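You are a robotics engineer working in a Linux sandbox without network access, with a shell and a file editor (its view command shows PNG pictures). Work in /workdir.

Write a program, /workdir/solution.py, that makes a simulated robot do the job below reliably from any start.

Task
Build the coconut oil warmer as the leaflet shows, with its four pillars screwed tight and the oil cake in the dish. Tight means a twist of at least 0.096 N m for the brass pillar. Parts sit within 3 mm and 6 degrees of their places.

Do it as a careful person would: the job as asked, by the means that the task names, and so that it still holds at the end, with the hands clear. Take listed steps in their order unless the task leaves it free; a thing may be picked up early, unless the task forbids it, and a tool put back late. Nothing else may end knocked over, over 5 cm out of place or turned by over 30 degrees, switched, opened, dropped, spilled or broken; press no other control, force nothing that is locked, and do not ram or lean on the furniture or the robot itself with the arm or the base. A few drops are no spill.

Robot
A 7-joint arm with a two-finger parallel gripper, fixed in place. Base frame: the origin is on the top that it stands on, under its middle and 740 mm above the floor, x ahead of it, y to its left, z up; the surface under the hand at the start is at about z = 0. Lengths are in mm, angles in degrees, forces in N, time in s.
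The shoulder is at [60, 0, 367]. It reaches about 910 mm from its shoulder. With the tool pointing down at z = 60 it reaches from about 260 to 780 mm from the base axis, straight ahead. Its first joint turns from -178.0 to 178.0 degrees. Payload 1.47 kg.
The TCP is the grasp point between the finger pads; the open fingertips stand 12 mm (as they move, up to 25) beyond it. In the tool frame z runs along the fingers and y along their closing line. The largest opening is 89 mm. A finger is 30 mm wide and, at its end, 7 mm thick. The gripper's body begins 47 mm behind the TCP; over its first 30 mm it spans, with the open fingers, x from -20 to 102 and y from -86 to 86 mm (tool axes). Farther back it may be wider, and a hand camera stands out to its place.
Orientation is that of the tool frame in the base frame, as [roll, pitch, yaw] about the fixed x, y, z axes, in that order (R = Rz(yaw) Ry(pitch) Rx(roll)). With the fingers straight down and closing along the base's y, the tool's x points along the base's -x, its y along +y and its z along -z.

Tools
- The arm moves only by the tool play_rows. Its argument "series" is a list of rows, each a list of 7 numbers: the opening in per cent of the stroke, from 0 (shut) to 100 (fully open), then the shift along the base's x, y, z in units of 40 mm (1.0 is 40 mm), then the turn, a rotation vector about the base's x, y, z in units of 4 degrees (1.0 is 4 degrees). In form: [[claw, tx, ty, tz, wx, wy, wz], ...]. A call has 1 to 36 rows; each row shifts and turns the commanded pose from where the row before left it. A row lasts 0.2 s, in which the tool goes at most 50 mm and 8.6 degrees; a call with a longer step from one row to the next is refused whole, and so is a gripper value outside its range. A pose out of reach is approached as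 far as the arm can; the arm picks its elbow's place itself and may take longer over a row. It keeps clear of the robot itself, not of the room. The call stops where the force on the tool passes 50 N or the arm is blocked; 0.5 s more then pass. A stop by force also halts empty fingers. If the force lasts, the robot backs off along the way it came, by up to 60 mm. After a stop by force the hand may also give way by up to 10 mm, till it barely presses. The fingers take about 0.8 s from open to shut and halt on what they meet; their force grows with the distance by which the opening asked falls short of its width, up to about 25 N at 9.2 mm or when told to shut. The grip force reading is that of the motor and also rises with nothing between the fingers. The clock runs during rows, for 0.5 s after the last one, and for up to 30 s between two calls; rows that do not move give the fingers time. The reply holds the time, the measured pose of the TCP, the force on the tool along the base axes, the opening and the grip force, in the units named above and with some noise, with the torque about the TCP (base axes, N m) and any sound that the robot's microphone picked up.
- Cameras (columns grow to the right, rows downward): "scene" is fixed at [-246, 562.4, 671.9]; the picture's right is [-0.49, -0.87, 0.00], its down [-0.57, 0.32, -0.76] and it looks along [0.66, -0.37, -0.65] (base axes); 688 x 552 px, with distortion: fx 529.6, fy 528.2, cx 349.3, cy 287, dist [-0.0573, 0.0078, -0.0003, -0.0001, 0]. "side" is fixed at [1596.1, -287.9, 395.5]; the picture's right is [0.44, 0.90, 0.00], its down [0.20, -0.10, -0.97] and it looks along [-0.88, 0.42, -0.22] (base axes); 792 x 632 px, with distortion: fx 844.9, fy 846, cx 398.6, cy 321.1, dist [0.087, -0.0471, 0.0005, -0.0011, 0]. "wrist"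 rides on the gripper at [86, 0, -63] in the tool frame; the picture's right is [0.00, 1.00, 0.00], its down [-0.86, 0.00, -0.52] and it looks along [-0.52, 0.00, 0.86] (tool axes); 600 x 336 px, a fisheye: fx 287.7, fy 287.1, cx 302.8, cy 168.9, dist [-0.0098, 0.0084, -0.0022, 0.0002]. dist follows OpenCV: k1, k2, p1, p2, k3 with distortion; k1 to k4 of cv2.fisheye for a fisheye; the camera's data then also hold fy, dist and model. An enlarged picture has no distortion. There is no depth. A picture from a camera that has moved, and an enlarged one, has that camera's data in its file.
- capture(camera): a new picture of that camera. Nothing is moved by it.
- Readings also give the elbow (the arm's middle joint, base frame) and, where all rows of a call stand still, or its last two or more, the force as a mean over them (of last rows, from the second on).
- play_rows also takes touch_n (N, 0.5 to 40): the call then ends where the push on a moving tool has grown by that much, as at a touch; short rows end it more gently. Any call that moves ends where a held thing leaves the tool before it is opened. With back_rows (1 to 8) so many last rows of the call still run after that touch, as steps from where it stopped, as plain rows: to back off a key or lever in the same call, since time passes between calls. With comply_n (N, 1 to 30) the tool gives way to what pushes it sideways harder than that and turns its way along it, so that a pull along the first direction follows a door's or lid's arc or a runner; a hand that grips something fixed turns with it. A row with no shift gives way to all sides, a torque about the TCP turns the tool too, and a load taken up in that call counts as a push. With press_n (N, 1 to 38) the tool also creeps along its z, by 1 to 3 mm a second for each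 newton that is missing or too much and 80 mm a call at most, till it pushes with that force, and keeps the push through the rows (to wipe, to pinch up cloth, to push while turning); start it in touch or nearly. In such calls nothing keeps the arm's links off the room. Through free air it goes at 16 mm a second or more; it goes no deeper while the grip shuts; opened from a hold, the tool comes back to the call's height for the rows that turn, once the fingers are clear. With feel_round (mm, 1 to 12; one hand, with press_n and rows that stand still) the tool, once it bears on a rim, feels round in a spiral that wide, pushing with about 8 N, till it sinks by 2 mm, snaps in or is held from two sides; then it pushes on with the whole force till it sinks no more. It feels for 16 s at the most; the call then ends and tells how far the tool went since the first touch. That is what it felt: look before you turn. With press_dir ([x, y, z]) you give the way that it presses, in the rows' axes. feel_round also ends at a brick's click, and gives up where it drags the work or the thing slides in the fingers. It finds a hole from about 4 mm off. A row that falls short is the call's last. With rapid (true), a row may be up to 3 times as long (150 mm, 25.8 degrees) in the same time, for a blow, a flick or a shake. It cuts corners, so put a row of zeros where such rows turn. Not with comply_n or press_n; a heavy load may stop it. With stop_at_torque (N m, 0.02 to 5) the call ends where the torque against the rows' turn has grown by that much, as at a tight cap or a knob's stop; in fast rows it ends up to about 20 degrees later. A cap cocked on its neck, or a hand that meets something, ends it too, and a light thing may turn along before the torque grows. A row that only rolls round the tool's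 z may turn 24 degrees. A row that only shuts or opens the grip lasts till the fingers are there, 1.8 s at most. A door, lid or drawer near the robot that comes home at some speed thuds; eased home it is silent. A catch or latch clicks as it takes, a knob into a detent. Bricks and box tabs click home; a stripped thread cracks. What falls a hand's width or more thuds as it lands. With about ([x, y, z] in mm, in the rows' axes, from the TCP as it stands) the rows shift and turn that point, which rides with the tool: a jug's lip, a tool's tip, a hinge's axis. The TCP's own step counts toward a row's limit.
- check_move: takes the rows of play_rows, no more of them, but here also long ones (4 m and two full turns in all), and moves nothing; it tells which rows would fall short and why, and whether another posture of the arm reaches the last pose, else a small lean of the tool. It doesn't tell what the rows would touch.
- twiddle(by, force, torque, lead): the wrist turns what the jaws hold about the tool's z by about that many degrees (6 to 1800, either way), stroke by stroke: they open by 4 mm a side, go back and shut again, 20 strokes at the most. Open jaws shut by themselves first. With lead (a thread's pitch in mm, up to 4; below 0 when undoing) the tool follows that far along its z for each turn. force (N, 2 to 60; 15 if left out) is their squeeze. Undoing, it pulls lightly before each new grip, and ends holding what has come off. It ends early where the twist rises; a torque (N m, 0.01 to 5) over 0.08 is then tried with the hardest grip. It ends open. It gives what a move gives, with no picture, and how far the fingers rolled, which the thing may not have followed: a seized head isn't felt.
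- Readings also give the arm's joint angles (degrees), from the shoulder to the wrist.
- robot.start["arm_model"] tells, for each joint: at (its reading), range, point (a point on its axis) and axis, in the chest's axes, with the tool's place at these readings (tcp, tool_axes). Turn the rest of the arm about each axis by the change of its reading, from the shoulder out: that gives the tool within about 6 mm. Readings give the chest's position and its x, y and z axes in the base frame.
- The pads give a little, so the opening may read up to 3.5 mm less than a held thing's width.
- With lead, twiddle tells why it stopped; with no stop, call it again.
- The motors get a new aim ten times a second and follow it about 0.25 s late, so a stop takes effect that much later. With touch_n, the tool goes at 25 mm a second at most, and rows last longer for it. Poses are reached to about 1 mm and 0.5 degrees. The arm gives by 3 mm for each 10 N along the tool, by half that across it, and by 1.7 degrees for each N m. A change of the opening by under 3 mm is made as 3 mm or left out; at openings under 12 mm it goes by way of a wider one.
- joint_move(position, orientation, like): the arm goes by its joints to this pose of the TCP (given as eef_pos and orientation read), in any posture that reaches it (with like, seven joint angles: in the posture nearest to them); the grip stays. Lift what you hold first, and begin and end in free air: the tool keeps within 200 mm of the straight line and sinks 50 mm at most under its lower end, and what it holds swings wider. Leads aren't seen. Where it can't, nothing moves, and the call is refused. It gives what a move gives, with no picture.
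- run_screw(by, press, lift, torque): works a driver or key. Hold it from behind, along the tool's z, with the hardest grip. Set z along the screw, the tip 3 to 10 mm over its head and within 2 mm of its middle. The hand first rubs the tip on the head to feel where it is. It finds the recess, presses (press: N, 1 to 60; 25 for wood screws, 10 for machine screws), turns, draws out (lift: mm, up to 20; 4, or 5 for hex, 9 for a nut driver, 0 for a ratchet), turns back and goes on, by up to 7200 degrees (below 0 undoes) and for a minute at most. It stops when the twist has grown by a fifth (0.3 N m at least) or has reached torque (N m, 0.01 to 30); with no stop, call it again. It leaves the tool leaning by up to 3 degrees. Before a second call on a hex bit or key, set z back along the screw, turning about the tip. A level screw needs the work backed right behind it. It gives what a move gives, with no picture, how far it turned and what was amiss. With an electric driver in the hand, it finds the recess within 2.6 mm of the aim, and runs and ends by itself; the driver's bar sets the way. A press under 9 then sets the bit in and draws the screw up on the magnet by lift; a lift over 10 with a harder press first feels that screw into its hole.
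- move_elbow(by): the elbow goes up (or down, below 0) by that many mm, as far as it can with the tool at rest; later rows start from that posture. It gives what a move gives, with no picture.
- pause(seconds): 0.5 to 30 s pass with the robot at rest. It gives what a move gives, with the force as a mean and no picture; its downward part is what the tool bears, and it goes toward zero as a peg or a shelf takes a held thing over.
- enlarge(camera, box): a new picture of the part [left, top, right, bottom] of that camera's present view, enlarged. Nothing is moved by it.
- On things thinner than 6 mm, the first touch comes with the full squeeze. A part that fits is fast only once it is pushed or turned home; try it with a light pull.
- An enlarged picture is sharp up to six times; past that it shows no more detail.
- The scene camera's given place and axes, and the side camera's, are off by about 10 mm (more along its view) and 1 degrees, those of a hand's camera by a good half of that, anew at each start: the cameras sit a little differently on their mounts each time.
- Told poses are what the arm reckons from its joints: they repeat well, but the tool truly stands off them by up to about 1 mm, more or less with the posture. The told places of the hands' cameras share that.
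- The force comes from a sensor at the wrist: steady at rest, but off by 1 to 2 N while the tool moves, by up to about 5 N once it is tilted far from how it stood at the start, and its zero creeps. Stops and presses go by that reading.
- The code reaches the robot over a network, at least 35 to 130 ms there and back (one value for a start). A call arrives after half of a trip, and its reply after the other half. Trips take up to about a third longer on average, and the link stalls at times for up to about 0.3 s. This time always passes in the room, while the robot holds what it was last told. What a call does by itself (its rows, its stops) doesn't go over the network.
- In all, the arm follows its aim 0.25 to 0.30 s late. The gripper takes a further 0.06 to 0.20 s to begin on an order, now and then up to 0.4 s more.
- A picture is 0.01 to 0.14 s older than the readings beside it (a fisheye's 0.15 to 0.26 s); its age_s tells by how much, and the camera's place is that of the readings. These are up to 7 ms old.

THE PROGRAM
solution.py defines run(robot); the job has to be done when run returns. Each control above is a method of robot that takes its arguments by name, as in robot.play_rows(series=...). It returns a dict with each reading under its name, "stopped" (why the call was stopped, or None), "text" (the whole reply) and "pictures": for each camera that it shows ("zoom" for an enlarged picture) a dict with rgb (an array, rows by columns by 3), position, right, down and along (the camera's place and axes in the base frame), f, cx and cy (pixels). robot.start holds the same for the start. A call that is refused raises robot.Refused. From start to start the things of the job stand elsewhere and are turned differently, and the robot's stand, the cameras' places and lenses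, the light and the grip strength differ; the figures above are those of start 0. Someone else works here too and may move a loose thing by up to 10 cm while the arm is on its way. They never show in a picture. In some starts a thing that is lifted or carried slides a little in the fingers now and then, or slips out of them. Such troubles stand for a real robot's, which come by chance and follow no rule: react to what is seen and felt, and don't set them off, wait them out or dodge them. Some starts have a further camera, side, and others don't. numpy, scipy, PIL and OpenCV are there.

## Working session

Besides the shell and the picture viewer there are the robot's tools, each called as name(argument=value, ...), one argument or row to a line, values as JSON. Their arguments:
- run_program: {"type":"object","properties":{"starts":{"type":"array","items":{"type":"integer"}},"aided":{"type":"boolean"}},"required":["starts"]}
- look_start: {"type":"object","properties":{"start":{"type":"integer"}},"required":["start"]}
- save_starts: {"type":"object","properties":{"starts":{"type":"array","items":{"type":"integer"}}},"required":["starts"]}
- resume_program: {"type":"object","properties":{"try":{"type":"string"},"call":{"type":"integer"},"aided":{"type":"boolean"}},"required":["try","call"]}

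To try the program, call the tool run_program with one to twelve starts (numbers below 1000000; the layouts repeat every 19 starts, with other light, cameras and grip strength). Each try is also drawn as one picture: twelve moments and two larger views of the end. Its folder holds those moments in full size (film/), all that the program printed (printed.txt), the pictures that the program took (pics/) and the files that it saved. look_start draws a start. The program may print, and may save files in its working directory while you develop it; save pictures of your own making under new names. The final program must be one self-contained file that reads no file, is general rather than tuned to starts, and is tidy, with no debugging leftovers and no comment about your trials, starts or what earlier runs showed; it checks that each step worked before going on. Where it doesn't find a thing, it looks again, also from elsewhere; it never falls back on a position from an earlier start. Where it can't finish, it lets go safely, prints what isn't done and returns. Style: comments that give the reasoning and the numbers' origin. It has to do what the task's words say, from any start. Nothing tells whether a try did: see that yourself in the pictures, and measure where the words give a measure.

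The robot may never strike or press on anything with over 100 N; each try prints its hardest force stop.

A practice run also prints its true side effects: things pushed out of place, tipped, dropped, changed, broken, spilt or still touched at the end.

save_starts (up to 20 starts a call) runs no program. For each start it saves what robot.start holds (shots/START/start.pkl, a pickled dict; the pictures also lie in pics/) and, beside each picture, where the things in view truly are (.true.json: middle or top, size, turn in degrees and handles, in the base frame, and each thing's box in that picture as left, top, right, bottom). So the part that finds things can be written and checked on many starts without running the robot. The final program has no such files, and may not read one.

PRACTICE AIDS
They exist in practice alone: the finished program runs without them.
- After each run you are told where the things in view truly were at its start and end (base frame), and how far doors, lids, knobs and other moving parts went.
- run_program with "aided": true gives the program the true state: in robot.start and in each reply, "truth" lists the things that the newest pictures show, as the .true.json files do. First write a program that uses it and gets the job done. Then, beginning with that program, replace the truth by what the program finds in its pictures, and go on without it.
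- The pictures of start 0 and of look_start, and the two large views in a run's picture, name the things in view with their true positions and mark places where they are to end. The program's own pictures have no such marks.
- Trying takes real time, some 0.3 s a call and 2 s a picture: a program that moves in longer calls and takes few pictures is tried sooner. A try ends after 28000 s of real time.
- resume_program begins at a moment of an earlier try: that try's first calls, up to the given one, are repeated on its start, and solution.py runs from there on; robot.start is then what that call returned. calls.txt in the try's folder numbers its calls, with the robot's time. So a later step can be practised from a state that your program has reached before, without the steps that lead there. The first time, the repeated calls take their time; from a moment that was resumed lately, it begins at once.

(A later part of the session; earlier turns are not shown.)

```bash
cd /workdir/dev; cat p2.py
```

```text
# ------------------------------------------------------------------------------ pictures

class View:
    """A wrist picture. `mount` is the correction to the camera's told pose, in its own axes."""

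    def __init__(self, picture, mount, balls):
        self.picture, self.mount, self.balls = picture, mount, balls
        self.told = told_pose(picture)
        self.rgb = cv2.GaussianBlur(picture["rgb"].astype(np.float32), (0, 0), 0.9)
        self.slopes = [cv2.Sobel(self.rgb, -1, *order, scale=1 / 8) for order in ((1, 0), (0, 1))]
        # An edge must stand well out of the grain, which most of a picture consists of.
        self.slope = np.sqrt((self.slopes[0] ** 2 + self.slopes[1] ** 2).sum(2))
        self.least_slope = max(2.0, 3 * float(np.median(self.slope)))
        self._edge_distances = self._colours = None

    @property
    def eye(self):
        return (self.told @ self.mount)[:3, 3]

    def project(self, points):
        return project(self.picture, self.told @ self.mount, points)

    def inside(self, pixels):
        return ((pixels > 3) & (pixels < np.array(self.rgb.shape[1::-1]) - 4)).all(-1)

    def scale(self, point):
        """Pixels per mm at a point."""
        return self.picture["f"] / max(carry(inverse(self.told), point)[2], 30)

    def hidden(self, points, things):
        """Which of the points lie in or behind one of the things, or behind the hand."""
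        lengths = np.linalg.norm(self.eye - points, axis=1)
        rays = (self.eye - points) / lengths[:, None]
        steps = np.r_[np.arange(0.5, 20), np.arange(20, 100, 2.5), np.arange(100, 520, 5.0)]
        marks = points + np.minimum(steps[:, None], lengths)[..., None] * rays
        offsets = self.balls[:, None, :3] - points
        along = (offsets * rays).sum(2)
        near = (offsets ** 2).sum(2) - along ** 2 < (self.balls[:, 3:] + 1) ** 2
        # Balls within 35 mm of the lens stand for the camera itself.
        behind_hand = (near & (along > 0) & (along < lengths - 35)).any(0)
        return behind_hand | (clearance(things, marks, 1.0) < -0.1).any(0)

    def outline(self, things, others):
        """Points and tangents of those edges of the things that are in sight."""
        pieces = [(carry(thing.pose, points), tangents @ thing.pose[:3, :3].T)
                  for thing in things for solid in thing.solids if solid.sharp
                  for points, tangents in solid.contour(carry(inverse(thing.pose), self.eye))]
        points, tangents = (np.vstack(part) for part in zip(*pieces))
        keep = self.inside(self.project(points))
        keep[keep] = ~self.hidden(points[keep], things + others)
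        return points[keep], tangents[keep]

    def normals(self, points, tangents):
        run = self.project(points + 0.1 * tangents) - self.project(points)
        return run[:, ::-1] * [1, -1] / (np.linalg.norm(run, axis=1, keepdims=True) + 1e-9)

    def edge_distances(self):
        """For eight directions, each pixel's distance from an edge with that normal."""
        if self._edge_distances is None:
            channel = (self.slopes[0] ** 2 + self.slopes[1] ** 2).argmax(2)[..., None]
            dx, dy = (np.take_along_axis(slope, channel, 2)[..., 0] for slope in self.slopes)
            edges = cv2.Canny((16 * dx).astype(np.int16), (16 * dy).astype(np.int16),
                              10 * self.least_slope, 16 * self.least_slope, L2gradient=True) > 0
            angle = np.arctan2(dy, dx)
            masks = [edges & (np.abs(np.sin(angle - k * np.pi / 8)) < 0.36) for k in range(8)]
            self._edge_distances = np.array([
                cv2.distanceTransform((~mask).astype(np.uint8), cv2.DIST_L2, 3) for mask in masks])
        return self._edge_distances

    def misfit(self, points, tangents, placed, cap, distances):
        """For each placing of an outline, its mean distance from like edges, as a share of `cap`."""
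        normals = self.normals(points, tangents)
        bins = np.round(np.arctan2(normals[:, 1], normals[:, 0]) / (np.pi / 8)).astype(int) % 8
        pixels = self.project(placed)
        seen = self.inside(pixels)
        column, row = np.moveaxis(np.round(pixels * seen[..., None]).astype(int), 2, 0)
        return np.where(seen, np.minimum(distances[bins, row, column] / cap, 1), 1).mean(1)

    def snap(self, points, tangents, window):
        """Finds for each point the edge across its tangent, up to `window` pixels off.

        Returns the indices of the points that have one, the edges' pixels and the normals.
        """
        pixels, normals = self.project(points), self.normals(points, tangents)
        steps = np.arange(-window - 0.5, window + 0.6, 0.5)
        grid = (pixels[:, None] + steps[:, None] * normals[:, None]).astype(np.float32)
        dx, dy = (cv2.remap(slope, grid, None, cv2.INTER_CUBIC) for slope in self.slopes)
        nx, ny = normals[:, 0, None, None], normals[:, 1, None, None]
        across = np.linalg.norm(dx * nx + dy * ny, axis=2)
        aslant = np.linalg.norm(dx * ny - dy * nx, axis=2)[:, 1:-1]
        before, here, after = across[:, :-2], across[:, 1:-1], across[:, 2:]
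        peak = (here > before) & (here >= after) & (here > self.least_slope) & (here > 2 * aslant)
        merit = peak * np.sqrt(here) * np.exp(-(steps[1:-1] / window) ** 2)
        found = np.flatnonzero(peak.any(1))
        best = found, merit[found].argmax(1)
        vertex = 0.25 * (before[best] - after[best]) / (before[best] - 2 * here[best] + after[best])
        offsets = steps[1:-1][best[1]] + vertex
        return found, pixels[found] + offsets[:, None] * normals[found], normals[found]

    def colours(self):
        """Sorts the pixels into soft classes.

        Light and colour cast differ, so colours are logarithms of ratios, taken against the
        cream table nearby. Against it teal has 0.3 to 0.6 less red, brass, wood and amber
        0.1 to 0.9 more red or less blue, and white and grey things about 0.1 more blue.
        """
        if self._colours is None:
            log = np.log(self.rgb + 8)
            tone = np.dstack([log[..., 0] - log[..., 1], log[..., 1] - log[..., 2], log.mean(2)])
            busy = cv2.GaussianBlur(ramp(self.slope, 6, 14), (0, 0), 4)
            cream = (np.abs(tone - [0.03, 0.2, 5.3]) < [0.1, 0.16, 0.7]).all(2) & (busy < 0.03)
            table = np.median(tone[cream], 0) if cream.any() else tone.mean((0, 1))
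            for spread in (40, 20):
                bare = (np.abs(tone - table) < [0.05, 0.06, 0.5]).all(2) & (busy < 0.03)
                total = cv2.GaussianBlur(tone * bare[..., None], (0, 0), spread)
                share = cv2.GaussianBlur(bare.astype(np.float32), (0, 0), spread)[..., None]
                table = (total + 0.05 * table) / (share + 0.05)
            red, yellow, light = np.moveaxis(tone - table, 2, 0)
            teal = ramp(-red, 0.14, 0.26)
            warm = np.maximum(ramp(red, 0.05, 0.1), ramp(yellow, 0.14, 0.26))
            grey = np.maximum(ramp(-light, 0.25, 0.4) * ramp(-yellow, -0.03, 0.03),
                              ramp(-light, 0.8, 1.0)) * (1 - teal) * (1 - warm)
            white = ramp(-yellow, 0.025, 0.06) * ramp(light, -0.25, -0.1) * (1 - teal)
            self._colours = {"teal": teal, "warm": warm, "grey": grey, "white": white,
                             "table": (1 - teal) * (1 - warm) * (1 - grey) * (1 - white),
                             "print": ramp(busy, 0.1, 0.35)}
        return self._colours

    def share(self, colour, points):
        """How much of a colour class shows at each of a grid of points: -1 to 1, 0 out of sight."""
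        share = 2 * self.colours()[colour].astype(np.float32) - 1
        return cv2.remap(share, self.project(points).astype(np.float32), None, cv2.INTER_LINEAR)

    def plan(self, colour, height):
        """A colour class laid out on MAP at a height."""
        return self.share(colour, MAP + [0, 0, height])


def told_pose(picture):
    pose = shift(*picture["position"])
    axes = np.column_stack([picture[name] for name in ("right", "down", "along")])
    pose[:3, :3] = Rotation.from_matrix(axes).as_matrix()
    return pose


def project(lens, camera, points):
    local = carry(inverse(camera), points)
    flat = local[..., :2] / np.maximum(local[..., 2:], 1e-3)
    if lens.get("model") == "fisheye":
        radius = np.linalg.norm(flat, axis=-1, keepdims=True) + 1e-9
        angle = np.arctan(radius)
        flat *= angle * np.polyval([*lens["dist"][::-1], 1], angle ** 2) / radius
    return flat * [lens["f"], lens.get("fy", lens["f"])] + [lens["cx"], lens["cy"]]


# ------------------------------------------------------------------------------ finding things

# A plan of all that the arm can reach, in cells about two pixels of a wide picture across.
CELL = 5.0
MAP = np.dstack([*np.meshgrid(np.arange(-500, 1000, CELL), np.arange(-950, 950, CELL)),
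                 np.zeros((380, 300))])

# How each loose thing looks from above: its colour, the heights between which it is as
# wide as its ground plan, that ground plan, and the turn after which it repeats.
LOOKS = {"slate": ("grey", (3, 19), (105, 75), 180), "plate": ("grey", (12, 20), (59, 59), 90),
         "rack": ("warm", (0, 22), (80, 50), 180), "cup": ("warm", (0, 14), 21.5, 0),
         "chimney": ("warm", (3, 53), 30, 0), "dish": ("teal", (12, 42), 29, 0),
         "lid": ("teal", (5, 8), 29, 0), "tealight": ("white", (16, 18), 18, 0),
         "cake": ("white", (15, 17), 20, 0)}


def mean_over(plan, solid, yaw, inner, outer):
    """For each cell, the plan's mean over a band round a solid's ground plan put there."""
    reach = int((np.linalg.norm(solid.at) + solid.radius + max(outer, 0)) / CELL) + 1
    x, y = CELL * np.mgrid[-reach:reach + 1, -reach:reach + 1][::-1]
    distance = solid.footprint(carry(turn(z=-yaw), np.dstack([x, y, 0 * x])))
    band = ((distance > inner) & (distance < outer)).astype(np.float32)
    return cv2.filter2D(plan, -1, band / band.sum(), borderType=cv2.BORDER_CONSTANT)


def candidates(view, kind, count=3):
    """Poses at which a wide picture shows a patch of the kind's colour and size on the table."""
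    colour, heights, size, period = LOOKS[kind]
    # Seen aslant a thing hides the table on one side at its foot, on the other at its top.
    own = np.min([view.plan(colour, height) for height in heights], 0)
    table = np.max([view.plan("table", height) for height in heights], 0)
    solid, yaws = Solid(size, 0, 1), np.arange(0, max(period, 1), 6)
    scores = np.array([(1 + mean_over(own, solid, yaw, -9, -1))
                       * np.maximum(mean_over(table - own, solid, yaw, 5, 20), 0) / 4
                       for yaw in yaws])
    score, best_yaw = scores.max(0), yaws[scores.argmax(0)]
    for _ in range(count):
        cell = np.unravel_index(score.argmax(), score.shape)
        if score[cell] < 0.33:
            return
        yield shift(*MAP[cell]) @ turn(z=best_yaw[cell])
        score[np.linalg.norm(MAP - MAP[cell], axis=2) < solid.radius + 15] = -1


def colour_of(part):
    """Pillars, dipper and brush, which aren't looked for one by one at first, are all warm."""
    return LOOKS.get(part.kind, ["warm"])[0]


def stray_patches(view, part, slate, others):
    """Places where a wide picture shows the part's colour, and nothing known accounts for it."""
    stray = view.plan(colour_of(part), 12) > 0.2
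    stray[stray] = np.linalg.norm(MAP[stray] - view.eye * [1, 1, 0], axis=1) < 520
    cells = MAP[stray] + [0, 0, 12]
    rays = (view.eye - cells) / (view.eye[2] - 12)
    # A part may lie on the slate, so only what stands above its top counts against that.
    stray[stray] = ~(view.hidden(cells - 8 * rays, others) | view.hidden(cells + 9 * rays, [slate]))
    _, _, sizes, centres = cv2.connectedComponentsWithStats(stray.astype(np.uint8))
    areas = sizes[:, cv2.CC_STAT_AREA] * CELL ** 2
    full = 2 * part.radius * max(part.height, 2 * part.radius)
    places = [MAP[0, 0] + [*CELL * centre, 0] for centre, area in zip(centres, areas)
              if 0.15 * full < area < 2.5 * full]
    # Patches at the limit of the search may be scraps of the floor.
    return [place for place in places if np.linalg.norm((place - view.eye)[:2]) < 440]


def resting_poses(view, wide, part, others, place, reach):
    """The poses that best match a close-up, of all in which a fallen part may lie near a place.

    At each spot and in each attitude the part is let down on what is known to be there.
    Colours are read in the wide picture, which shows enough table to judge them by.
    """
    pitch = 2.5
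    span = reach + np.hypot(part.radius, part.height / 2) + pitch
    run = np.arange(-span, span + pitch, pitch)
    levels = np.arange(170.0)
    columns = np.stack(np.meshgrid(place[0] + run, place[1] + run, levels, indexing="ij"), -1)
    ground = ((clearance(others, columns, 1.0) < 0.8) * levels).max(2)
    offsets = np.array(list(itertools.product(np.arange(-reach, reach + 1, 4.0), repeat=2)))

    # Edges of what is known speak neither for nor against a pose.
    scale = view.scale(place)
    cap, distances = 4 * scale, view.edge_distances().copy()
    explained = np.zeros(distances.shape[1:], np.uint8)
    for pixel in view.project(view.outline(others, [])[0]):
        cv2.circle(explained, np.round(pixel).astype(int), int(2.5 * scale), 1, -1)
    distances[:, explained > 0] = np.maximum(distances[:, explained > 0], 0.6 * cap)

    leans = (0, 15, 30, 50, 72, 90, 108, 130, 155, 180) if part.round else (0, 14, 30)
    attitudes = [turn(z=yaw) @ turn(y=angle) @ turn(z=spin) for angle in leans
                 for yaw in np.linspace(0, 360, int((36 if part.round else 20) * np.sin(np.radians(angle))) + 1, False)
                 for spin in ([0] if part.round else range(0, 90, 8))]
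    skin, trials = part.skin() - [0, 0, part.height / 2], []
    # The spots are 4 mm apart, so a part may overlap a wall a little without lying on top of it.
    inset = skin - 3 * np.column_stack([skin[:, :2] / np.linalg.norm(skin[:, :2], axis=1, keepdims=True),
                                        2 * skin[:, 2] / part.height])
    for attitude in attitudes:
        turned = carry(attitude, skin)
        cells = np.round((offsets[:, None] + carry(attitude, inset)[:, :2] + span) / pitch).astype(int)
        props = ground[cells[..., 0], cells[..., 1]] - turned[:, 2]
        middles = np.column_stack([place[:2] + offsets, props.max(1)])
        # To stay as it is, it needs a prop on either side of its middle.
        ahead = turned @ toward(heading(attitude[:, 2])) > 0
        unrest = np.abs(props[:, ahead].max(1) - props[:, ~ahead].max(1))
        centre = np.median(middles, 0)
        model = Thing(part.kind, shift(*centre) @ attitude @ shift(z=-part.height / 2))
        points, tangents = (array[::len(array) // 60 + 1] for array in view.outline([model], []))
        if len(points) > 15:
            costs = view.misfit(points, tangents, points + (middles - centre)[:, None], cap, distances)
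            body = middles[:, None] + 0.7 * turned[::len(turned) // 30 + 1]
            costs += unrest / 50 - 0.25 * wide.share(colour_of(part), body).mean(1)
            trials.append((costs.min(), shift(*middles[costs.argmin()] - centre) @ model.pose))
    poses = []
    for _, pose in sorted(trials, key=lambda trial: trial[0]):
        if all(apart(pose, other) > 15 or pose[:3, 2] @ other[:3, 2] < 0.93 for other in poses):
            poses.append(pose)
    return poses[:6]


def find_leaflet(views, others):
    """The leaflet's pose in wide pictures, or None.

    Trials are made wherever a leaning sheet would show print, with bare table before it.
    """
    def summed(colour, height):
        return sum(view.plan(colour, height) for view in views)

    slope = np.tan(np.radians(LEAFLET_LEAN))
    terms = [(summed("table", 0), Solid((200, 12), 0, 1, (0, -18)), 0.6),
             (summed("table", 8), Solid((200, 6), 0, 1, (0, 10)), -1.0),
             (summed("print", 300), Solid((200, 10), 0, 1, (0, 300 * slope)), -0.5),
             (1.0 * (clearance(others, MAP + [0, 0, 8]) < 0), Solid((205, 80), 0, 1, (0, 85)), -30.0)]
    for height in (40, 130, 220):
        printed = summed("print", height) - summed("table", height)
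        terms.append((printed, Solid((205, 15), 0, 1, (0, height * slope)), 0.6))
        terms += [(printed, Solid((15, 15), 0, 1, (x, height * slope)), -0.15) for x in (-230, 230)]
    peaks = []
    for yaw in range(0, 360, 6):
        score = sum(weight * mean_over(plan, solid, yaw, -99, 0) for plan, solid, weight in terms)
        peaks.append((score.max(), yaw, MAP[np.unravel_index(score.argmax(), score.shape)]))

    # An outline finds edges anywhere in the print, but only the right one has none outside it.
    along = np.linspace(0.05, 0.95, 20)
    border = np.array([(x, 306 * t, 0) for t in along for x in (-232, 232)]
                      + [(420 * t - 210, y, z) for t in along for y, z in ((328, 0), (-11, 19))])
    trials = [(18, None)]       # right poses score 25 or more, wrong ones about 10 at most
    for _, yaw, foot in sorted(peaks, key=lambda peak: -peak[0])[:10]:
        pivot = shift(*foot) @ turn(z=yaw)
        leaflet = Thing("leaflet", pivot @ turn(x=90 - LEAFLET_LEAN))
        for view in views:
            support = match(view, leaflet, [], others, [30, 30, 0, 0, 0, 5], pivot)
            outside = carry(leaflet.pose, border)
            calm = -view.share("print", outside[None])[0] * ~view.hidden(outside, others)
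            trials.append((support * calm.sum(), leaflet.pose))
    return max(trials, key=lambda trial: trial[0])[1]


def match(view, thing, riders, others, reach, pivot=None):
    """Moves a thing, with what rides on it, till its edges lie on those in a picture.

    `reach` is how far it may be off: three shifts and three turns, in the axes of `pivot`
    (its own pose if none is given). Returns the share of its edge points that are borne out.
    """
    reach, group = np.array(reach, float), [thing] + riders
    pivot = thing.pose if pivot is None else pivot
    start, scale = thing.pose, view.scale(thing.middle())

    def motion(change):
        return pivot @ nudge(change) @ inverse(pivot)

    # First a grid of poses is tried, as fine as some thousands of them allow.
    points, tangents = view.outline(group, others)
    if len(points) < 15:
        return 0.0
    thinned = slice(None, None, len(points) // 120 + 1)
    points, tangents = points[thinned], tangents[thinned]
    lever = np.radians(np.linalg.norm(points - pivot[:3, 3], axis=1).mean())
    travel, pitch = reach * [1, 1, 1, lever, lever, lever], 1.0
    while np.prod(2 * np.round(travel / pitch) + 1) > 12000:
        pitch *= 1.1
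    counts = np.round(travel / pitch).astype(int)
    axes = [np.arange(-n, n + 1) * far / max(n, 1) for n, far in zip(counts, reach)]
    shifts = np.array(list(itertools.product(*axes[:3])))
    cap, trials = 1.5 * pitch * scale, []
    for angles in itertools.product(*axes[3:]):
        placed = carry(motion([0, 0, 0, *angles]), points) + (shifts @ pivot[:3, :3].T)[:, None]
        costs = view.misfit(points, tangents, placed, cap, view.edge_distances())
        trials.append((costs.min(), [*shifts[costs.argmin()], *angles]))
    change, free = np.array(min(trials)[1]), reach > 0

    # Then the best of them is refined by least squares, in ever narrower windows.
    tolerance = max(1.3, 0.45 * scale)
    for window in (max(cap, 3 * tolerance), 2 * tolerance, 1.3 * tolerance):
        thing.put(motion(change) @ start, thing.on)
        points, tangents = view.outline(group, others)
        if len(points) < 15:
            return 0.0
        found, pixels, normals = view.snap(points, tangents, window)
        anchors = carry(inverse(motion(change)), points[found])

        def errors(values):
            change[free] = values
            misses = ((view.project(carry(motion(change), anchors)) - pixels) * normals).sum(1)
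            return np.r_[misses, 0.3 * values / reach[free]]

        result = least_squares(errors, change[free], bounds=(-2 * reach[free], 2 * reach[free]),
                               loss="cauchy", f_scale=window / 4)
        misses = errors(result.x)[:len(found)]
    thing.put(motion(change) @ start, thing.on)
    return float((np.abs(misses) < tolerance).sum() / len(points))


def measure_mount(sightings, slate):
    """The camera's mount, from pictures of the slate, each with the pose that fits it there.

    The slate lies flat and still, so one mount and one pose must explain them all.
    Returns the mount and the worst picture's median miss in mm, and sets the slate's pose.
    """
    edges = []
    for view, pose in sightings:
        slate.put(pose)
        points, tangents = view.outline([slate], [])
        found, pixels, normals = view.snap(points, tangents, 2.5)
        edges.append((view, carry(inverse(pose), points[found]), pixels, normals))
    start = shift(*pose[:2, 3]) @ turn(z=heading(pose[:, 0]))

    def misses(values):
        slate.put(start @ nudge([values[6], values[7], 0, 0, 0, values[8]]))
        for view, points, pixels, normals in edges:
            seen = project(view.picture, view.told @ nudge(values[:6]), carry(slate.pose, points))
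            yield ((seen - pixels) * normals).sum(1) / view.scale(start[:3, 3])

    values = np.zeros(9)
    for loss in ("linear", "cauchy"):
        values = least_squares(lambda v: np.concatenate(list(misses(v))), values,
                               loss=loss, f_scale=0.3).x
    return nudge(values[:6]), max(np.median(np.abs(miss)) for miss in misses(values))
```

```bash
cd /workdir/dev; cat p3.py p4.py
```

```text
# ------------------------------------------------------------------------------ the arm

SHOULDER = np.array([60.0, 0.0, 367.0])
UPPER_ARM, FOREARM = 297.7, 351.2       # from the arm model: shoulder to elbow to wrist


def tool_turn(yaw, tilt=0.0):
    """Fingers down and camera toward `yaw`; a tilt leans the fingers that way too."""
    return turn(z=yaw) @ turn(y=-tilt) @ turn(x=180)


def polar(pose):
    """A tool pose as radius, azimuth and height, yaw from that azimuth, and two tilts."""
    azimuth = heading(pose[:3, 3] - SHOULDER)
    roll, pitch, yaw = Rotation.from_matrix((pose @ turn(x=180))[:3, :3]).as_euler("xyz", True)
    radius = np.linalg.norm(pose[:2, 3] - SHOULDER[:2])
    return np.array([radius, azimuth, pose[2, 3], wrap(yaw - azimuth), -pitch, roll])


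def from_polar(radius, azimuth, height, yaw=0.0, tilt=0.0, roll=0.0):
    place = SHOULDER * [1, 1, 0] + radius * toward(azimuth) + [0, 0, height]
    return shift(*place) @ tool_turn(azimuth + yaw, tilt) @ turn(x=roll)


def forearm(pose):
    """Elbow and wrist for a tool pose with the elbow up, or None if that is out of reach.

    The wrist lies 247 mm behind the TCP and 76 mm in toward the shoulder. It can be 135
    to 649 mm from the shoulder, and the last joint turns 175 degrees either way. A wall may
    be close behind the stand, so the elbow must not lean back beyond the stand.
    """
    _, azimuth, _, yaw, _, _ = polar(pose)
    along, outward = pose[:3, 2], toward(azimuth)
    aside = outward - (outward @ along) * along
    wrist = pose[:3, 3] - 247 * along - 76 * aside / np.linalg.norm(aside)
    span = np.linalg.norm(wrist - SHOULDER)
    off_base = 140 - 115 * ramp(wrist[2], 450, 570)
    if not 155 < span < 643 or (wrist - SHOULDER) @ outward < off_base or abs(yaw) > 162:
        return None
    line = (wrist - SHOULDER) / span
    up = np.array([0, 0, 1]) - line[2] * line
    run = (UPPER_ARM ** 2 - FOREARM ** 2 + span ** 2) / (2 * span)
    elbow = SHOULDER + run * line + np.sqrt(UPPER_ARM ** 2 - run ** 2) * up / np.linalg.norm(up)
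    return (elbow, wrist) if (elbow - SHOULDER) @ outward > -105 else None


def blend(start, end, share):
    pose = turn(*share * turn_between(start, end)) @ start
    pose[:3, 3] = start[:3, 3] + share * (end[:3, 3] - start[:3, 3])
    return pose


def stride(start, end):
    """How far the hand's outer parts go between two polar poses: sideways, and in all."""
    change = end - start
    arc = np.radians(change[..., 1]) * (start[..., 0] + end[..., 0]) / 2
    sideways = np.hypot(change[..., 0], arc) + 1.7 * np.linalg.norm(change[..., 3:], axis=-1)
    return sideways, np.hypot(sideways, change[..., 2])


class Arm:
    """Moves the arm through poses and takes its pictures."""

    def __init__(self, robot):
        self.robot, self.hand = robot, Thing("hand")
        self.lens = robot.start["pictures"]["wrist"]
        # The TCP's readings stand off the camera's told places by a fixed mm or so.
        self.offset = (told_pose(self.lens) @ inverse(CAMERA))[:3, 3] - robot.start["eef_pos"]
        self._read(robot.start)
        self.aim, self.claw, self.mount = self.pose, 100.0, np.eye(4)

    @property
    def pose(self):
        return self.hand.pose

    @property
    def opening(self):
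        return self.reading["width"]

    def _read(self, reading):
        self.reading, pose = reading, shift(*self.offset + reading["eef_pos"])
        pose[:3, :3] = Rotation.from_euler("xyz", reading["orientation"], degrees=True).as_matrix()
        self.hand.put(pose)
        return reading

    def act(self, control, **arguments):
        """Runs a control that leaves the tool where it sees fit."""
        reply = self._read(getattr(self.robot, control)(**arguments))
        self.aim = self.pose
        return reply

    def _rows(self, poses):
        return [[self.claw, *((b[:3, 3] - a[:3, 3]) / 40).tolist(), *(turn_between(a, b) / 4).tolist()]
                for a, b in zip(poses, poses[1:])]

    def reaches(self, path):
        """The arm's own word on a path, which is thinned to the rows that one call takes."""
        series = self._rows([self.aim] + path[::-(len(path) // 36 + 1)][::-1])
        return "every row is in reach" in self.robot.check_move(series=series)["text"]

    def follow(self, path, step=40.0, **guard):
        """Goes along a path, `step` mm a row and gently at its ends. Returns why it stopped, if so."""
        path = [self.aim] + path
        lengths = np.cumsum([0] + [1e-6 + max(np.linalg.norm(b[:3, 3] - a[:3, 3]) / step,
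                                              np.linalg.norm(turn_between(a, b)) / 8)
                                   for a, b in zip(path, path[1:])])
        paces = np.ones(int(lengths[-1]) + 1)
        if step > 10:
            paces = np.r_[0.3, 0.7, paces[1:], 0.6, 0.3, 0.1] if lengths[-1] > 0.2 else paces
        marks = np.interp(np.cumsum(paces) / paces.sum() * lengths[-1], lengths, range(len(path)))
        legs = np.minimum(marks.astype(int), len(path) - 2)
        rows = self._rows([self.aim] + [blend(path[i], path[i + 1], mark - i)
                                        for i, mark in zip(legs, marks)])
        for first in range(0, len(rows), 36):
            stopped = self.act("play_rows", series=rows[first:first + 36], **guard)["stopped"]
            if stopped:
                return stopped
        # The joints stick by some tenths of a mm, so only half of what is left is a lasting error.
        if apart(self.pose, path[-1]) < 2:
            self.aim = blend(path[-1], self.pose, 0.5)
        return None

    def go(self, path, step=40.0, **guard):
        """Like `follow`, but it has to arrive. After a press the arm's own aim is some mm off."""
        for way in (path, path[-1:], path[-1:]):
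            stopped = self.follow(way, step, **guard)
            if stopped:
                raise Trouble(f"a move was stopped: {stopped}")
            if apart(self.pose, path[-1]) < 2.5:
                return
        raise Trouble("the arm fell short of a pose")

    def raise_elbow(self):
        """The elbow drifts sideways from move to move, which may be toward the wall."""
        sideways = toward(polar(self.pose)[1] + 90)
        if abs((self.reading["elbow"] - SHOULDER) @ sideways) > 50:
            self.act("move_elbow", by=100)

    def settle(self, pose, points):
        """Goes to a pose nearby till these points of the tool frame are within 0.35 mm, seen from above."""
        for _ in range(4):
            self.go([pose])
            if np.abs(carry(self.pose, points) - carry(pose, points))[:, :2].max() < 0.35:
                break

    def grip(self, opening):
        """Opens the fingers so wide, or shuts them with all their force if told 0."""
        claw = float(np.clip(100 * opening / OPEN, 0, 100))
        if claw != self.claw:
            self.claw = claw
            self._read(self.robot.play_rows(series=[[claw, 0, 0, 0, 0, 0, 0]]))

    def rest(self):
        """Waits till a picture, which is up to 0.26 s old, shows the arm standing still."""
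        self._read(self.robot.pause(seconds=0.5))

    def _view(self, picture):
        self.hand.put(told_pose(picture) @ inverse(CAMERA))
        balls = hand_balls(self.opening)
        balls[:, :3] = carry(self.pose, balls[:, :3])
        return View(picture, self.mount, balls)

    def wide_view(self):
        return self._view(self.robot.capture(camera="wrist")["pictures"]["wrist"])

    def close_up(self, thing, margin):
        """An enlarged picture of a thing's place and so many mm round it; None if out of view."""
        ring = [(thing.radius + margin) * toward(angle) + [0, 0, z]
                for angle in range(0, 360, 30) for z in (-margin / 2, thing.height + margin / 2)]
        return self.enlarge(carry(thing.pose, np.array(ring)))

    def enlarge(self, points):
        pixels = project(self.lens, self.pose @ CAMERA @ self.mount, points)
        # Beyond 45 degrees from its axis an enlarged picture would be stretched out of use.
        low, high = np.clip([pixels.min(0), pixels.max(0)], [70, 0], [530, 336])
        if (high - low).min() < 15:
            return None
        reply = self.robot.enlarge(camera="wrist", box=[*low.tolist(), *high.tolist()])
        return self._view(reply["pictures"]["zoom"])


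# ------------------------------------------------------------------------------ keeping clear

ROOM = 22.0             # kept round the hand on its way, for what the shapes leave out
OVER_LOOSE = 175.0      # a TCP this high clears the racked brush (133 mm) with the fingertips


class World:
    """What stands where, and how much room it leaves."""

    def __init__(self, hand):
        self.hand = hand
        self.loose = [Thing(kind) for kind in LOOKS]
        fixtures = [Thing("leaflet"), Thing("rest"), Thing("stand", np.eye(4))]
        self.things = self.loose + fixtures
        self.things += [Thing(kind, shift(x, y, RACK_FLOOR), self["rack"]) for kind, x, y in RACK_PLACES]
        self.table = []         # places where things have lain, so where the table surely is

    def __getitem__(self, kind):
        return next(thing for thing in self.things if thing.kind == kind)

    @property
    def held(self):
        return next((thing for thing in self.things if thing.on is self.hand), None)

    def known(self, but=None):
        """The things whose poses are known, without `but` and what rides on it."""
        return [thing for thing in self.things if thing.pose is not None and not thing.rides(but)]

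    def fit(self, view, thing, reach, pivot=None):
        riders = [other for other in self.things if other is not thing and other.rides(thing)]
        return match(view, thing, riders, self.known(but=thing), reach, pivot)

    def rests(self, part):
        """Whether a part's pose neither floats nor cuts into something."""
        skin = carry(part.pose, part.skin())
        return abs(min(clearance(self.known(but=part), skin).min(), skin[:, 2].min())) < 4

    def room(self, poses, balls, but=None):
        """At each tool pose, the balls' least gap from things and wall, and from the table."""
        centres = np.array([carry(pose, balls[:, :3]) for pose in poses])
        things = [thing for thing in self.known(but=self.hand) if thing is not but]
        gaps, leaflet = clearance(things, centres, 80.0), self["leaflet"].pose
        if leaflet is not None:
            # The leaflet has its back to the wall, which is 290 mm or more behind its foot.
            behind = (centres - leaflet[:3, 3]) @ toward(heading(leaflet[:, 0]) + 90)
            gaps = np.minimum(gaps, 280 - behind)
        return (gaps - balls[:, 3]).min(1), (centres[..., 2] - balls[:, 3]).min(1)

    def arm_fits(self, poses):
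        """Whether the poses are in reach, with the 55 mm thick forearm clear of the leaflet."""
        links = [forearm(pose) for pose in poses]
        if any(link is None for link in links):
            return False
        leaflet = [thing for thing in self.known() if thing.kind == "leaflet"]
        return clearance(leaflet, np.linspace(*np.swapaxes(links, 0, 1), 8), 80.0).min() > 65

    def routes(self, start, goal, balls, cramped):
        """Clear ways between two tool poses, each as a list of legs, the best first.

        The legs join points over either end and in the middle of the arm's reach, where the
        tool can turn and tilt freely. A load is carried low, in case it slips. The empty
        hand rather goes over the tallest loose thing, in case that has been moved.
        A `cramped` way, as from under the stand's platform, may wind and makes do with less room.
        """
        a, b = polar(start), polar(goal)
        nodes = [end + [0, 0, rise, 0, 0, 0] for rise in range(0, 220, 24) for end in (a, b)]
        for share, radius, height in itertools.product((0, 0.5, 1), (330, 440, 560), range(150, 420, 50)):
            node = a + share * (b - a)
            nodes.append(np.r_[radius, node[1], height, node[3:]])
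        if cramped:
            scatter = np.random.default_rng(0).uniform([-50, -16, 0, 0, -12, 0], [90, 16, 140, 0, 12, 0], (70, 6))
            nodes += [*a + scatter, *b + scatter]

        def gaps(poses):
            return np.minimum(*self.room(poses, balls))

        # Near its ends a way may be as tight as they are, and has to open out from there.
        leaving, arriving = np.minimum(gaps([start, goal]) - 1, 6)

        def clear(steps):
            poses = [from_polar(*step) for step in steps]
            needed = np.minimum(leaving + stride(a, steps)[0] / 2, arriving + stride(b, steps)[0] / 2)
            inner = [pose for pose in poses[::2] if apart(pose, start) > 30]
            return ((not inner or self.arm_fits(inner))
                    and (gaps(poses) >= np.minimum(needed, ROOM / 3 if cramped else ROOM)).all())

        nodes = np.array(nodes[:2] + [node for node in nodes[2:] if clear(node[None])])
        sideways, lengths = stride(nodes[:, None], nodes)
        heights = (nodes[:, None, 2] + nodes[:, 2]) / 2
        toll = heights / 150 if self.held else 2 * ramp(OVER_LOOSE - heights, 0, 50)
        costs, legs = lengths + toll * sideways + 30, {}
        while True:
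            totals, onward = dijkstra(costs, indices=1, return_predecessors=True)
            if np.isinf(totals[0]):
                return
            hops, here = [], 0
            while here != 1:
                hops.append((here, onward[here]))
                here = onward[here]
            for i, j in hops:
                if (i, j) not in legs:
                    steps = np.linspace(nodes[i], nodes[j], int(lengths[i, j] / 12) + 2)
                    legs[i, j] = [from_polar(*step) for step in steps[1:]] if clear(steps) else None
            blocked = [hop for hop in hops if legs[hop] is None]
            if not blocked:
                yield [legs[hop] for hop in hops]
            for i, j in blocked or [max(hops, key=lambda hop: lengths[hop])]:
                costs[i, j] = costs[j, i] = np.inf

    def free_spots(self):
        """Bare places between those where things have lain, the roomiest in easy reach first."""
        spots = np.array([a + share * (b - a) for a, b in itertools.combinations(self.table, 2)
                          for share in np.linspace(0, 1, 9)])
        gaps = np.min([clearance(self.known(but=self.hand), spots + [0, 0, z], 110.0)
                       for z in (8, 80)], 0)
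        radii = np.linalg.norm((spots - SHOULDER)[:, :2], axis=1)
        merits = gaps - np.maximum(np.abs(radii - 500) - 100, 0) / 2
        for _ in range(3):
            spot = spots[merits.argmax()]
            yield spot
            merits[np.linalg.norm(spots - spot, axis=1) < 80] = -np.inf


# ------------------------------------------------------------------------------ looking about

SURE = 0.65             # right fits bear out 0.75 or more of their edges, wrong ones under 0.6


class Scout:
    """Takes the arm from place to place, and keeps the world's poses true to its pictures."""

    def __init__(self, robot, arm, world):
        self.arm, self.world, self.slate = arm, world, world["slate"]
        self.calibrated = False
        # The scene camera is aimed at the middle of the work, well clear of the walls.
        scene = robot.start["pictures"]["scene"]
        place, along = np.array(scene["position"]), np.array(scene["along"])
        self.middle = heading(place - along * place[2] / along[2] - SHOULDER)

    def try_travel(self, goal, opening=OPEN):
        """Goes to a pose and comes to rest there. False, and no move, if there is no clear way."""
        arm, load = self.arm, self.world.held
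        if load is None:
            extra = hand_balls(opening)
        else:
            skin = carry(load.local, load.skin()[::2])
            extra = np.column_stack([skin, np.ones(len(skin))])
        balls = np.vstack([hand_balls(arm.opening), extra])
        routes = [self.world.routes(arm.aim, goal, balls, cramped) for cramped in (False, True)]
        for legs in itertools.chain(*(itertools.islice(ways, 10) for ways in routes)):
            if arm.reaches(sum(legs, [])):
                if load is None:
                    arm.claw = 100 * opening / OPEN
                for leg in legs:
                    arm.go(leg, 32.0 if load else 45.0)
                arm.raise_elbow()
                arm.rest()
                return True
        return False

    def travel(self, goal, opening=OPEN):
        if not self.try_travel(goal, opening):
            raise Trouble("there is no clear way for the arm")

    @staticmethod
    def lookout(radius, azimuth, yaw=0.0):
        """A pose from which the camera looks down on a place from about 0.5 m."""
        return from_polar(np.interp(radius, [150, 700], [375, 590]), azimuth, 400, yaw,
                          tilt=np.interp(radius, [150, 560], [8, 31]) * (yaw == 0))

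    def lookouts(self, near=None):
        """Over a place and from either side of it, then all round."""
        if near is not None:
            radius, azimuth = polar(shift(*near))[:2]
            yield self.lookout(radius, azimuth)
            for side in (1, -1):
                yield self.lookout(radius, azimuth + 14 * side, 70 * side)
        for aside, radius in itertools.product((0, 25, -25, 55, -55, 85, -85), (230, 640)):
            yield self.lookout(radius, self.middle + aside)

    def sight(self, thing, margin=12.0, sway=0.0):
        """Corrects the pose of a thing that may be `margin` off, or lean by `sway` about its foot.

        Returns how well a close-up bears it out; 0, and no change, if it isn't there.
        """
        reach, pivot = ([margin, margin, 0, sway, sway, 0], None) if sway else thing.freedom(margin)
        # Grey on grey and brass on wood show fewer edges. So does, from this side,
        # what was missed before and then turned out to be in its place after all.
        needed = SURE - 0.1 * (thing is self.slate or thing.rides(self.world["rack"]))
        if thing.last_seen is not None and np.linalg.norm(thing.last_seen - thing.middle()) < 2:
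            needed -= 0.15
        view, before = self.arm.close_up(thing, margin + 4 + sway), thing.local
        support = self.world.fit(view, thing, reach, pivot) if view else 0
        if support > needed:
            return support
        thing.local = before
        return 0

    def identify(self, pose, kind):
        """Takes a close-up of a patch and gives its place to the thing that fits it best."""
        world, (colour, _, _, period) = self.world, LOOKS[kind]
        pose = shift(z=REST_TOP * (kind == "plate")) @ pose
        view, trials = self.arm.close_up(Thing(kind, pose), 20), []
        if view is None:
            return
        rivals = [world[kind]] if period else [thing for thing in world.loose if thing.round
                                               and thing.on is None and colour_of(thing) == colour]
        for rival, spin in itertools.product(rivals, (0, 180) if period == 180 else (0,)):
            before, rival.local = rival.local, pose @ turn(z=spin)
            support = world.fit(view, rival, [16, 16, 0, 0, 0, 7 * bool(period)])
            if not self.calibrated:
                support = world.fit(view, rival, [3, 3, 14, 2, 2, 1])
            trials.append((support, rival, rival.pose))
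            rival.local = before
        support, winner, pose = max(trials, key=lambda trial: trial[0])
        if support > SURE and winner.pose is None:
            winner.put(pose)
            world.table.append(pose[:3, 3] * [1, 1, 0])
            if kind == "plate":
                world["rest"].put(shift(z=-REST_TOP) @ pose)

    def spot(self, view, thing):
        """Looks in a wide picture, and closer where it seems so, for a thing upright on the table."""
        def by_edges():
            """Glare can spoil a colour, but what was moved is within 10 cm of where it stood."""
            if thing.pose is None and thing.round and thing.last_seen is not None:
                model = Thing(thing.kind, shift(*thing.last_seen[:2]))
                around = self.arm.close_up(model, 110)
                if around and match(around, model, [], [], [105, 105, 0, 0, 0, 0]) > SURE:
                    yield model.pose

        for pose in itertools.chain(candidates(view, thing.kind), by_edges()):
            covered = view.hidden(pose[None, :3, 3] + [0, 0, 10], self.world.known())[0]
            if thing.pose is None and not covered:
                self.identify(pose, thing.kind)

    def spot_fallen(self, wide, part):
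        """Looks for a part in its likely poses, then in any: where it was last, or its colour shows."""
        others = self.world.known()

        def coloured():
            body = part.middle() + 0.7 * (carry(part.pose, part.skin()) - part.middle())
            body = body[~wide.hidden(body, others)]
            return len(body) > 0 and wide.share(colour_of(part), body[None]).mean() > -0.3

        def in_the_open(view):
            """A scrap of an outline fits anywhere, above all in the leaflet's print."""
            return (2 * len(view.outline([part], others)[0]) > len(view.outline([part], [])[0])
                    and clearance([self.world["leaflet"]], part.middle()[None])[0] > 25)

        for pose in part.likely:
            part.put(pose)
            if self.sight(part, 6) and coloured():
                return
        part.put(None)
        patches = stray_patches(wide, part, self.slate, [t for t in others if t is not self.slate])
        patches.sort(key=lambda patch: np.linalg.norm(patch - part.last_seen))
        finds = []
        for place in [part.last_seen * [1, 1, 0]] + patches[:3]:
            span = 50 + np.hypot(part.radius, part.height / 2)
            view = self.arm.enlarge(place + list(itertools.product((-span, span), (-span, span), (0, 110))))
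            if view is None:
                continue
            for pose in resting_poses(view, wide, part, others, place, 44):
                part.put(pose)
                support = coloured() and self.sight(part)
                if support and self.world.rests(part) and coloured() and in_the_open(view):
                    # A freer fit matches more easily, and upside down is the least likely.
                    finds.append((support - 0.08 * (not level(pose)) - 0.1 * (lean(pose) > 135), part.pose))
                part.put(None)
            if any(support > 0.75 for support, _ in finds):
                break
        if finds:
            part.put(max(finds, key=lambda find: find[0])[1])
            if part.kind in REVERSIBLE and lean(part.pose) > 90:
                part.put(part.end_for_end())

    def sight_ends(self, part):
        """Like `sight`, for a part on its side, which has much the same outline either way round."""
        trials = [(0, part.pose)]
        for pose in (part.pose, part.end_for_end()):
            part.put(pose)
            trials.append((self.sight(part) * self.world.rests(part), part.pose))
        support, pose = max(trials, key=lambda trial: trial[0])
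        part.put(pose)
        return support

    def search(self, things):
        """Finds those of the things that are missing."""
        def missing():
            return [thing for thing in things if thing.local is None]

        for lookout in self.lookouts(missing()[0].last_seen) if missing() else ():
            if not self.try_travel(lookout):
                continue
            view = self.arm.wide_view()
            for thing in missing():
                if thing.kind in LOOKS:
                    self.spot(view, thing)
            for thing in missing():
                if thing.kind in GRIPS and thing.last_seen is not None and self.slate.local is not None:
                    self.spot_fallen(view, thing)
            if not missing():
                return
        if missing():
            raise Trouble(f"the {missing()[0].kind} is nowhere to be seen")

    def review(self):
        """After a touch that wasn't expected, checks the loose things round the hand."""
        place = self.arm.pose[:3, 3] * [1, 1, 0]
        if self.try_travel(next(self.lookouts(place))):
            for thing in self.world.loose:
                if (thing.on is None and thing.pose is not None and lean(thing.pose) < 1
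                        and apart(thing.pose, shift(*place)) < 200 and not self.sight(thing)):
                    thing.lose()

    def unfold(self):
        """Rises over the leaflet, goes to the middle and takes a plain elbow-up posture there."""
        arm = self.arm
        high, last_joint = polar(arm.pose), arm.reading["joint angles"][6]
        high[2:4] = 400, wrap(high[3] + last_joint) - last_joint
        arm.follow([from_polar(*high)])
        arm.follow([from_polar(*step) for step in np.linspace(high, [400, self.middle, 400, 0, 0, 0], 20)])
        goal = from_polar(400, self.middle, 400)
        arm.act("joint_move", position=(goal[:3, 3] - arm.offset).tolist(),
                orientation=Rotation.from_matrix(goal[:3, :3]).as_euler("xyz", True).tolist(),
                like=[self.middle, -15, 0, 120, 0, 75, 0])

    def calibrate(self):
        """Measures the camera's mount, which is off by up to 12 mm and a degree, on the slate.

        Turning the hand on the spot shows where the camera is about the tool's axis;
        two views from aside show how it is turned.
        """
        arm, slate = self.arm, self.slate
        slate.put(None)
        self.search([slate])
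        radius, azimuth = polar(slate.pose)[:2]
        aside, views = np.degrees(80 / radius), []
        for swing, height, yaw in ((aside, 300, 0), (-aside, 300, 0),
                                   (0, 170, 0), (0, 170, -115), (0, 170, 115)):
            self.travel(from_polar(radius, azimuth + swing, height, yaw))
            views.append(arm.close_up(slate, 10))
        for _ in range(2):
            flat = shift(*slate.pose[:2, 3]) @ turn(z=heading(slate.pose[:, 0]))
            sightings = []
            for view in views:
                slate.put(flat)
                self.world.fit(view, slate, [24, 24, 0, 0, 0, 4])
                if self.world.fit(view, slate, [3, 3, 14, 2, 2, 1]) > SURE:
                    sightings.append((view, slate.pose))
            if len(sightings) < 3:
                break
            mount, miss = measure_mount(sightings, slate)
            for view in views:
                view.mount = mount
        if len(sightings) < len(views) or miss > 0.5:
            raise Trouble("the camera's mount can't be measured")
        arm.mount, self.calibrated = mount, True

    def survey(self):
        """Finds the loose things and the leaflet, which tells where the wall is."""
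        views, leaflet = [], self.world["leaflet"]
        for lookout in itertools.islice(self.lookouts(), 6):
            self.travel(lookout)
            views.append(self.arm.wide_view())
            for thing in self.world.loose:
                if thing.pose is None:
                    self.spot(views[-1], thing)
            if len(views) > 1:
                leaflet.put(find_leaflet(views[-2:], self.world.known(but=leaflet)))
            if leaflet.pose is not None:
                return
        raise Trouble("the leaflet is nowhere to be seen")
```

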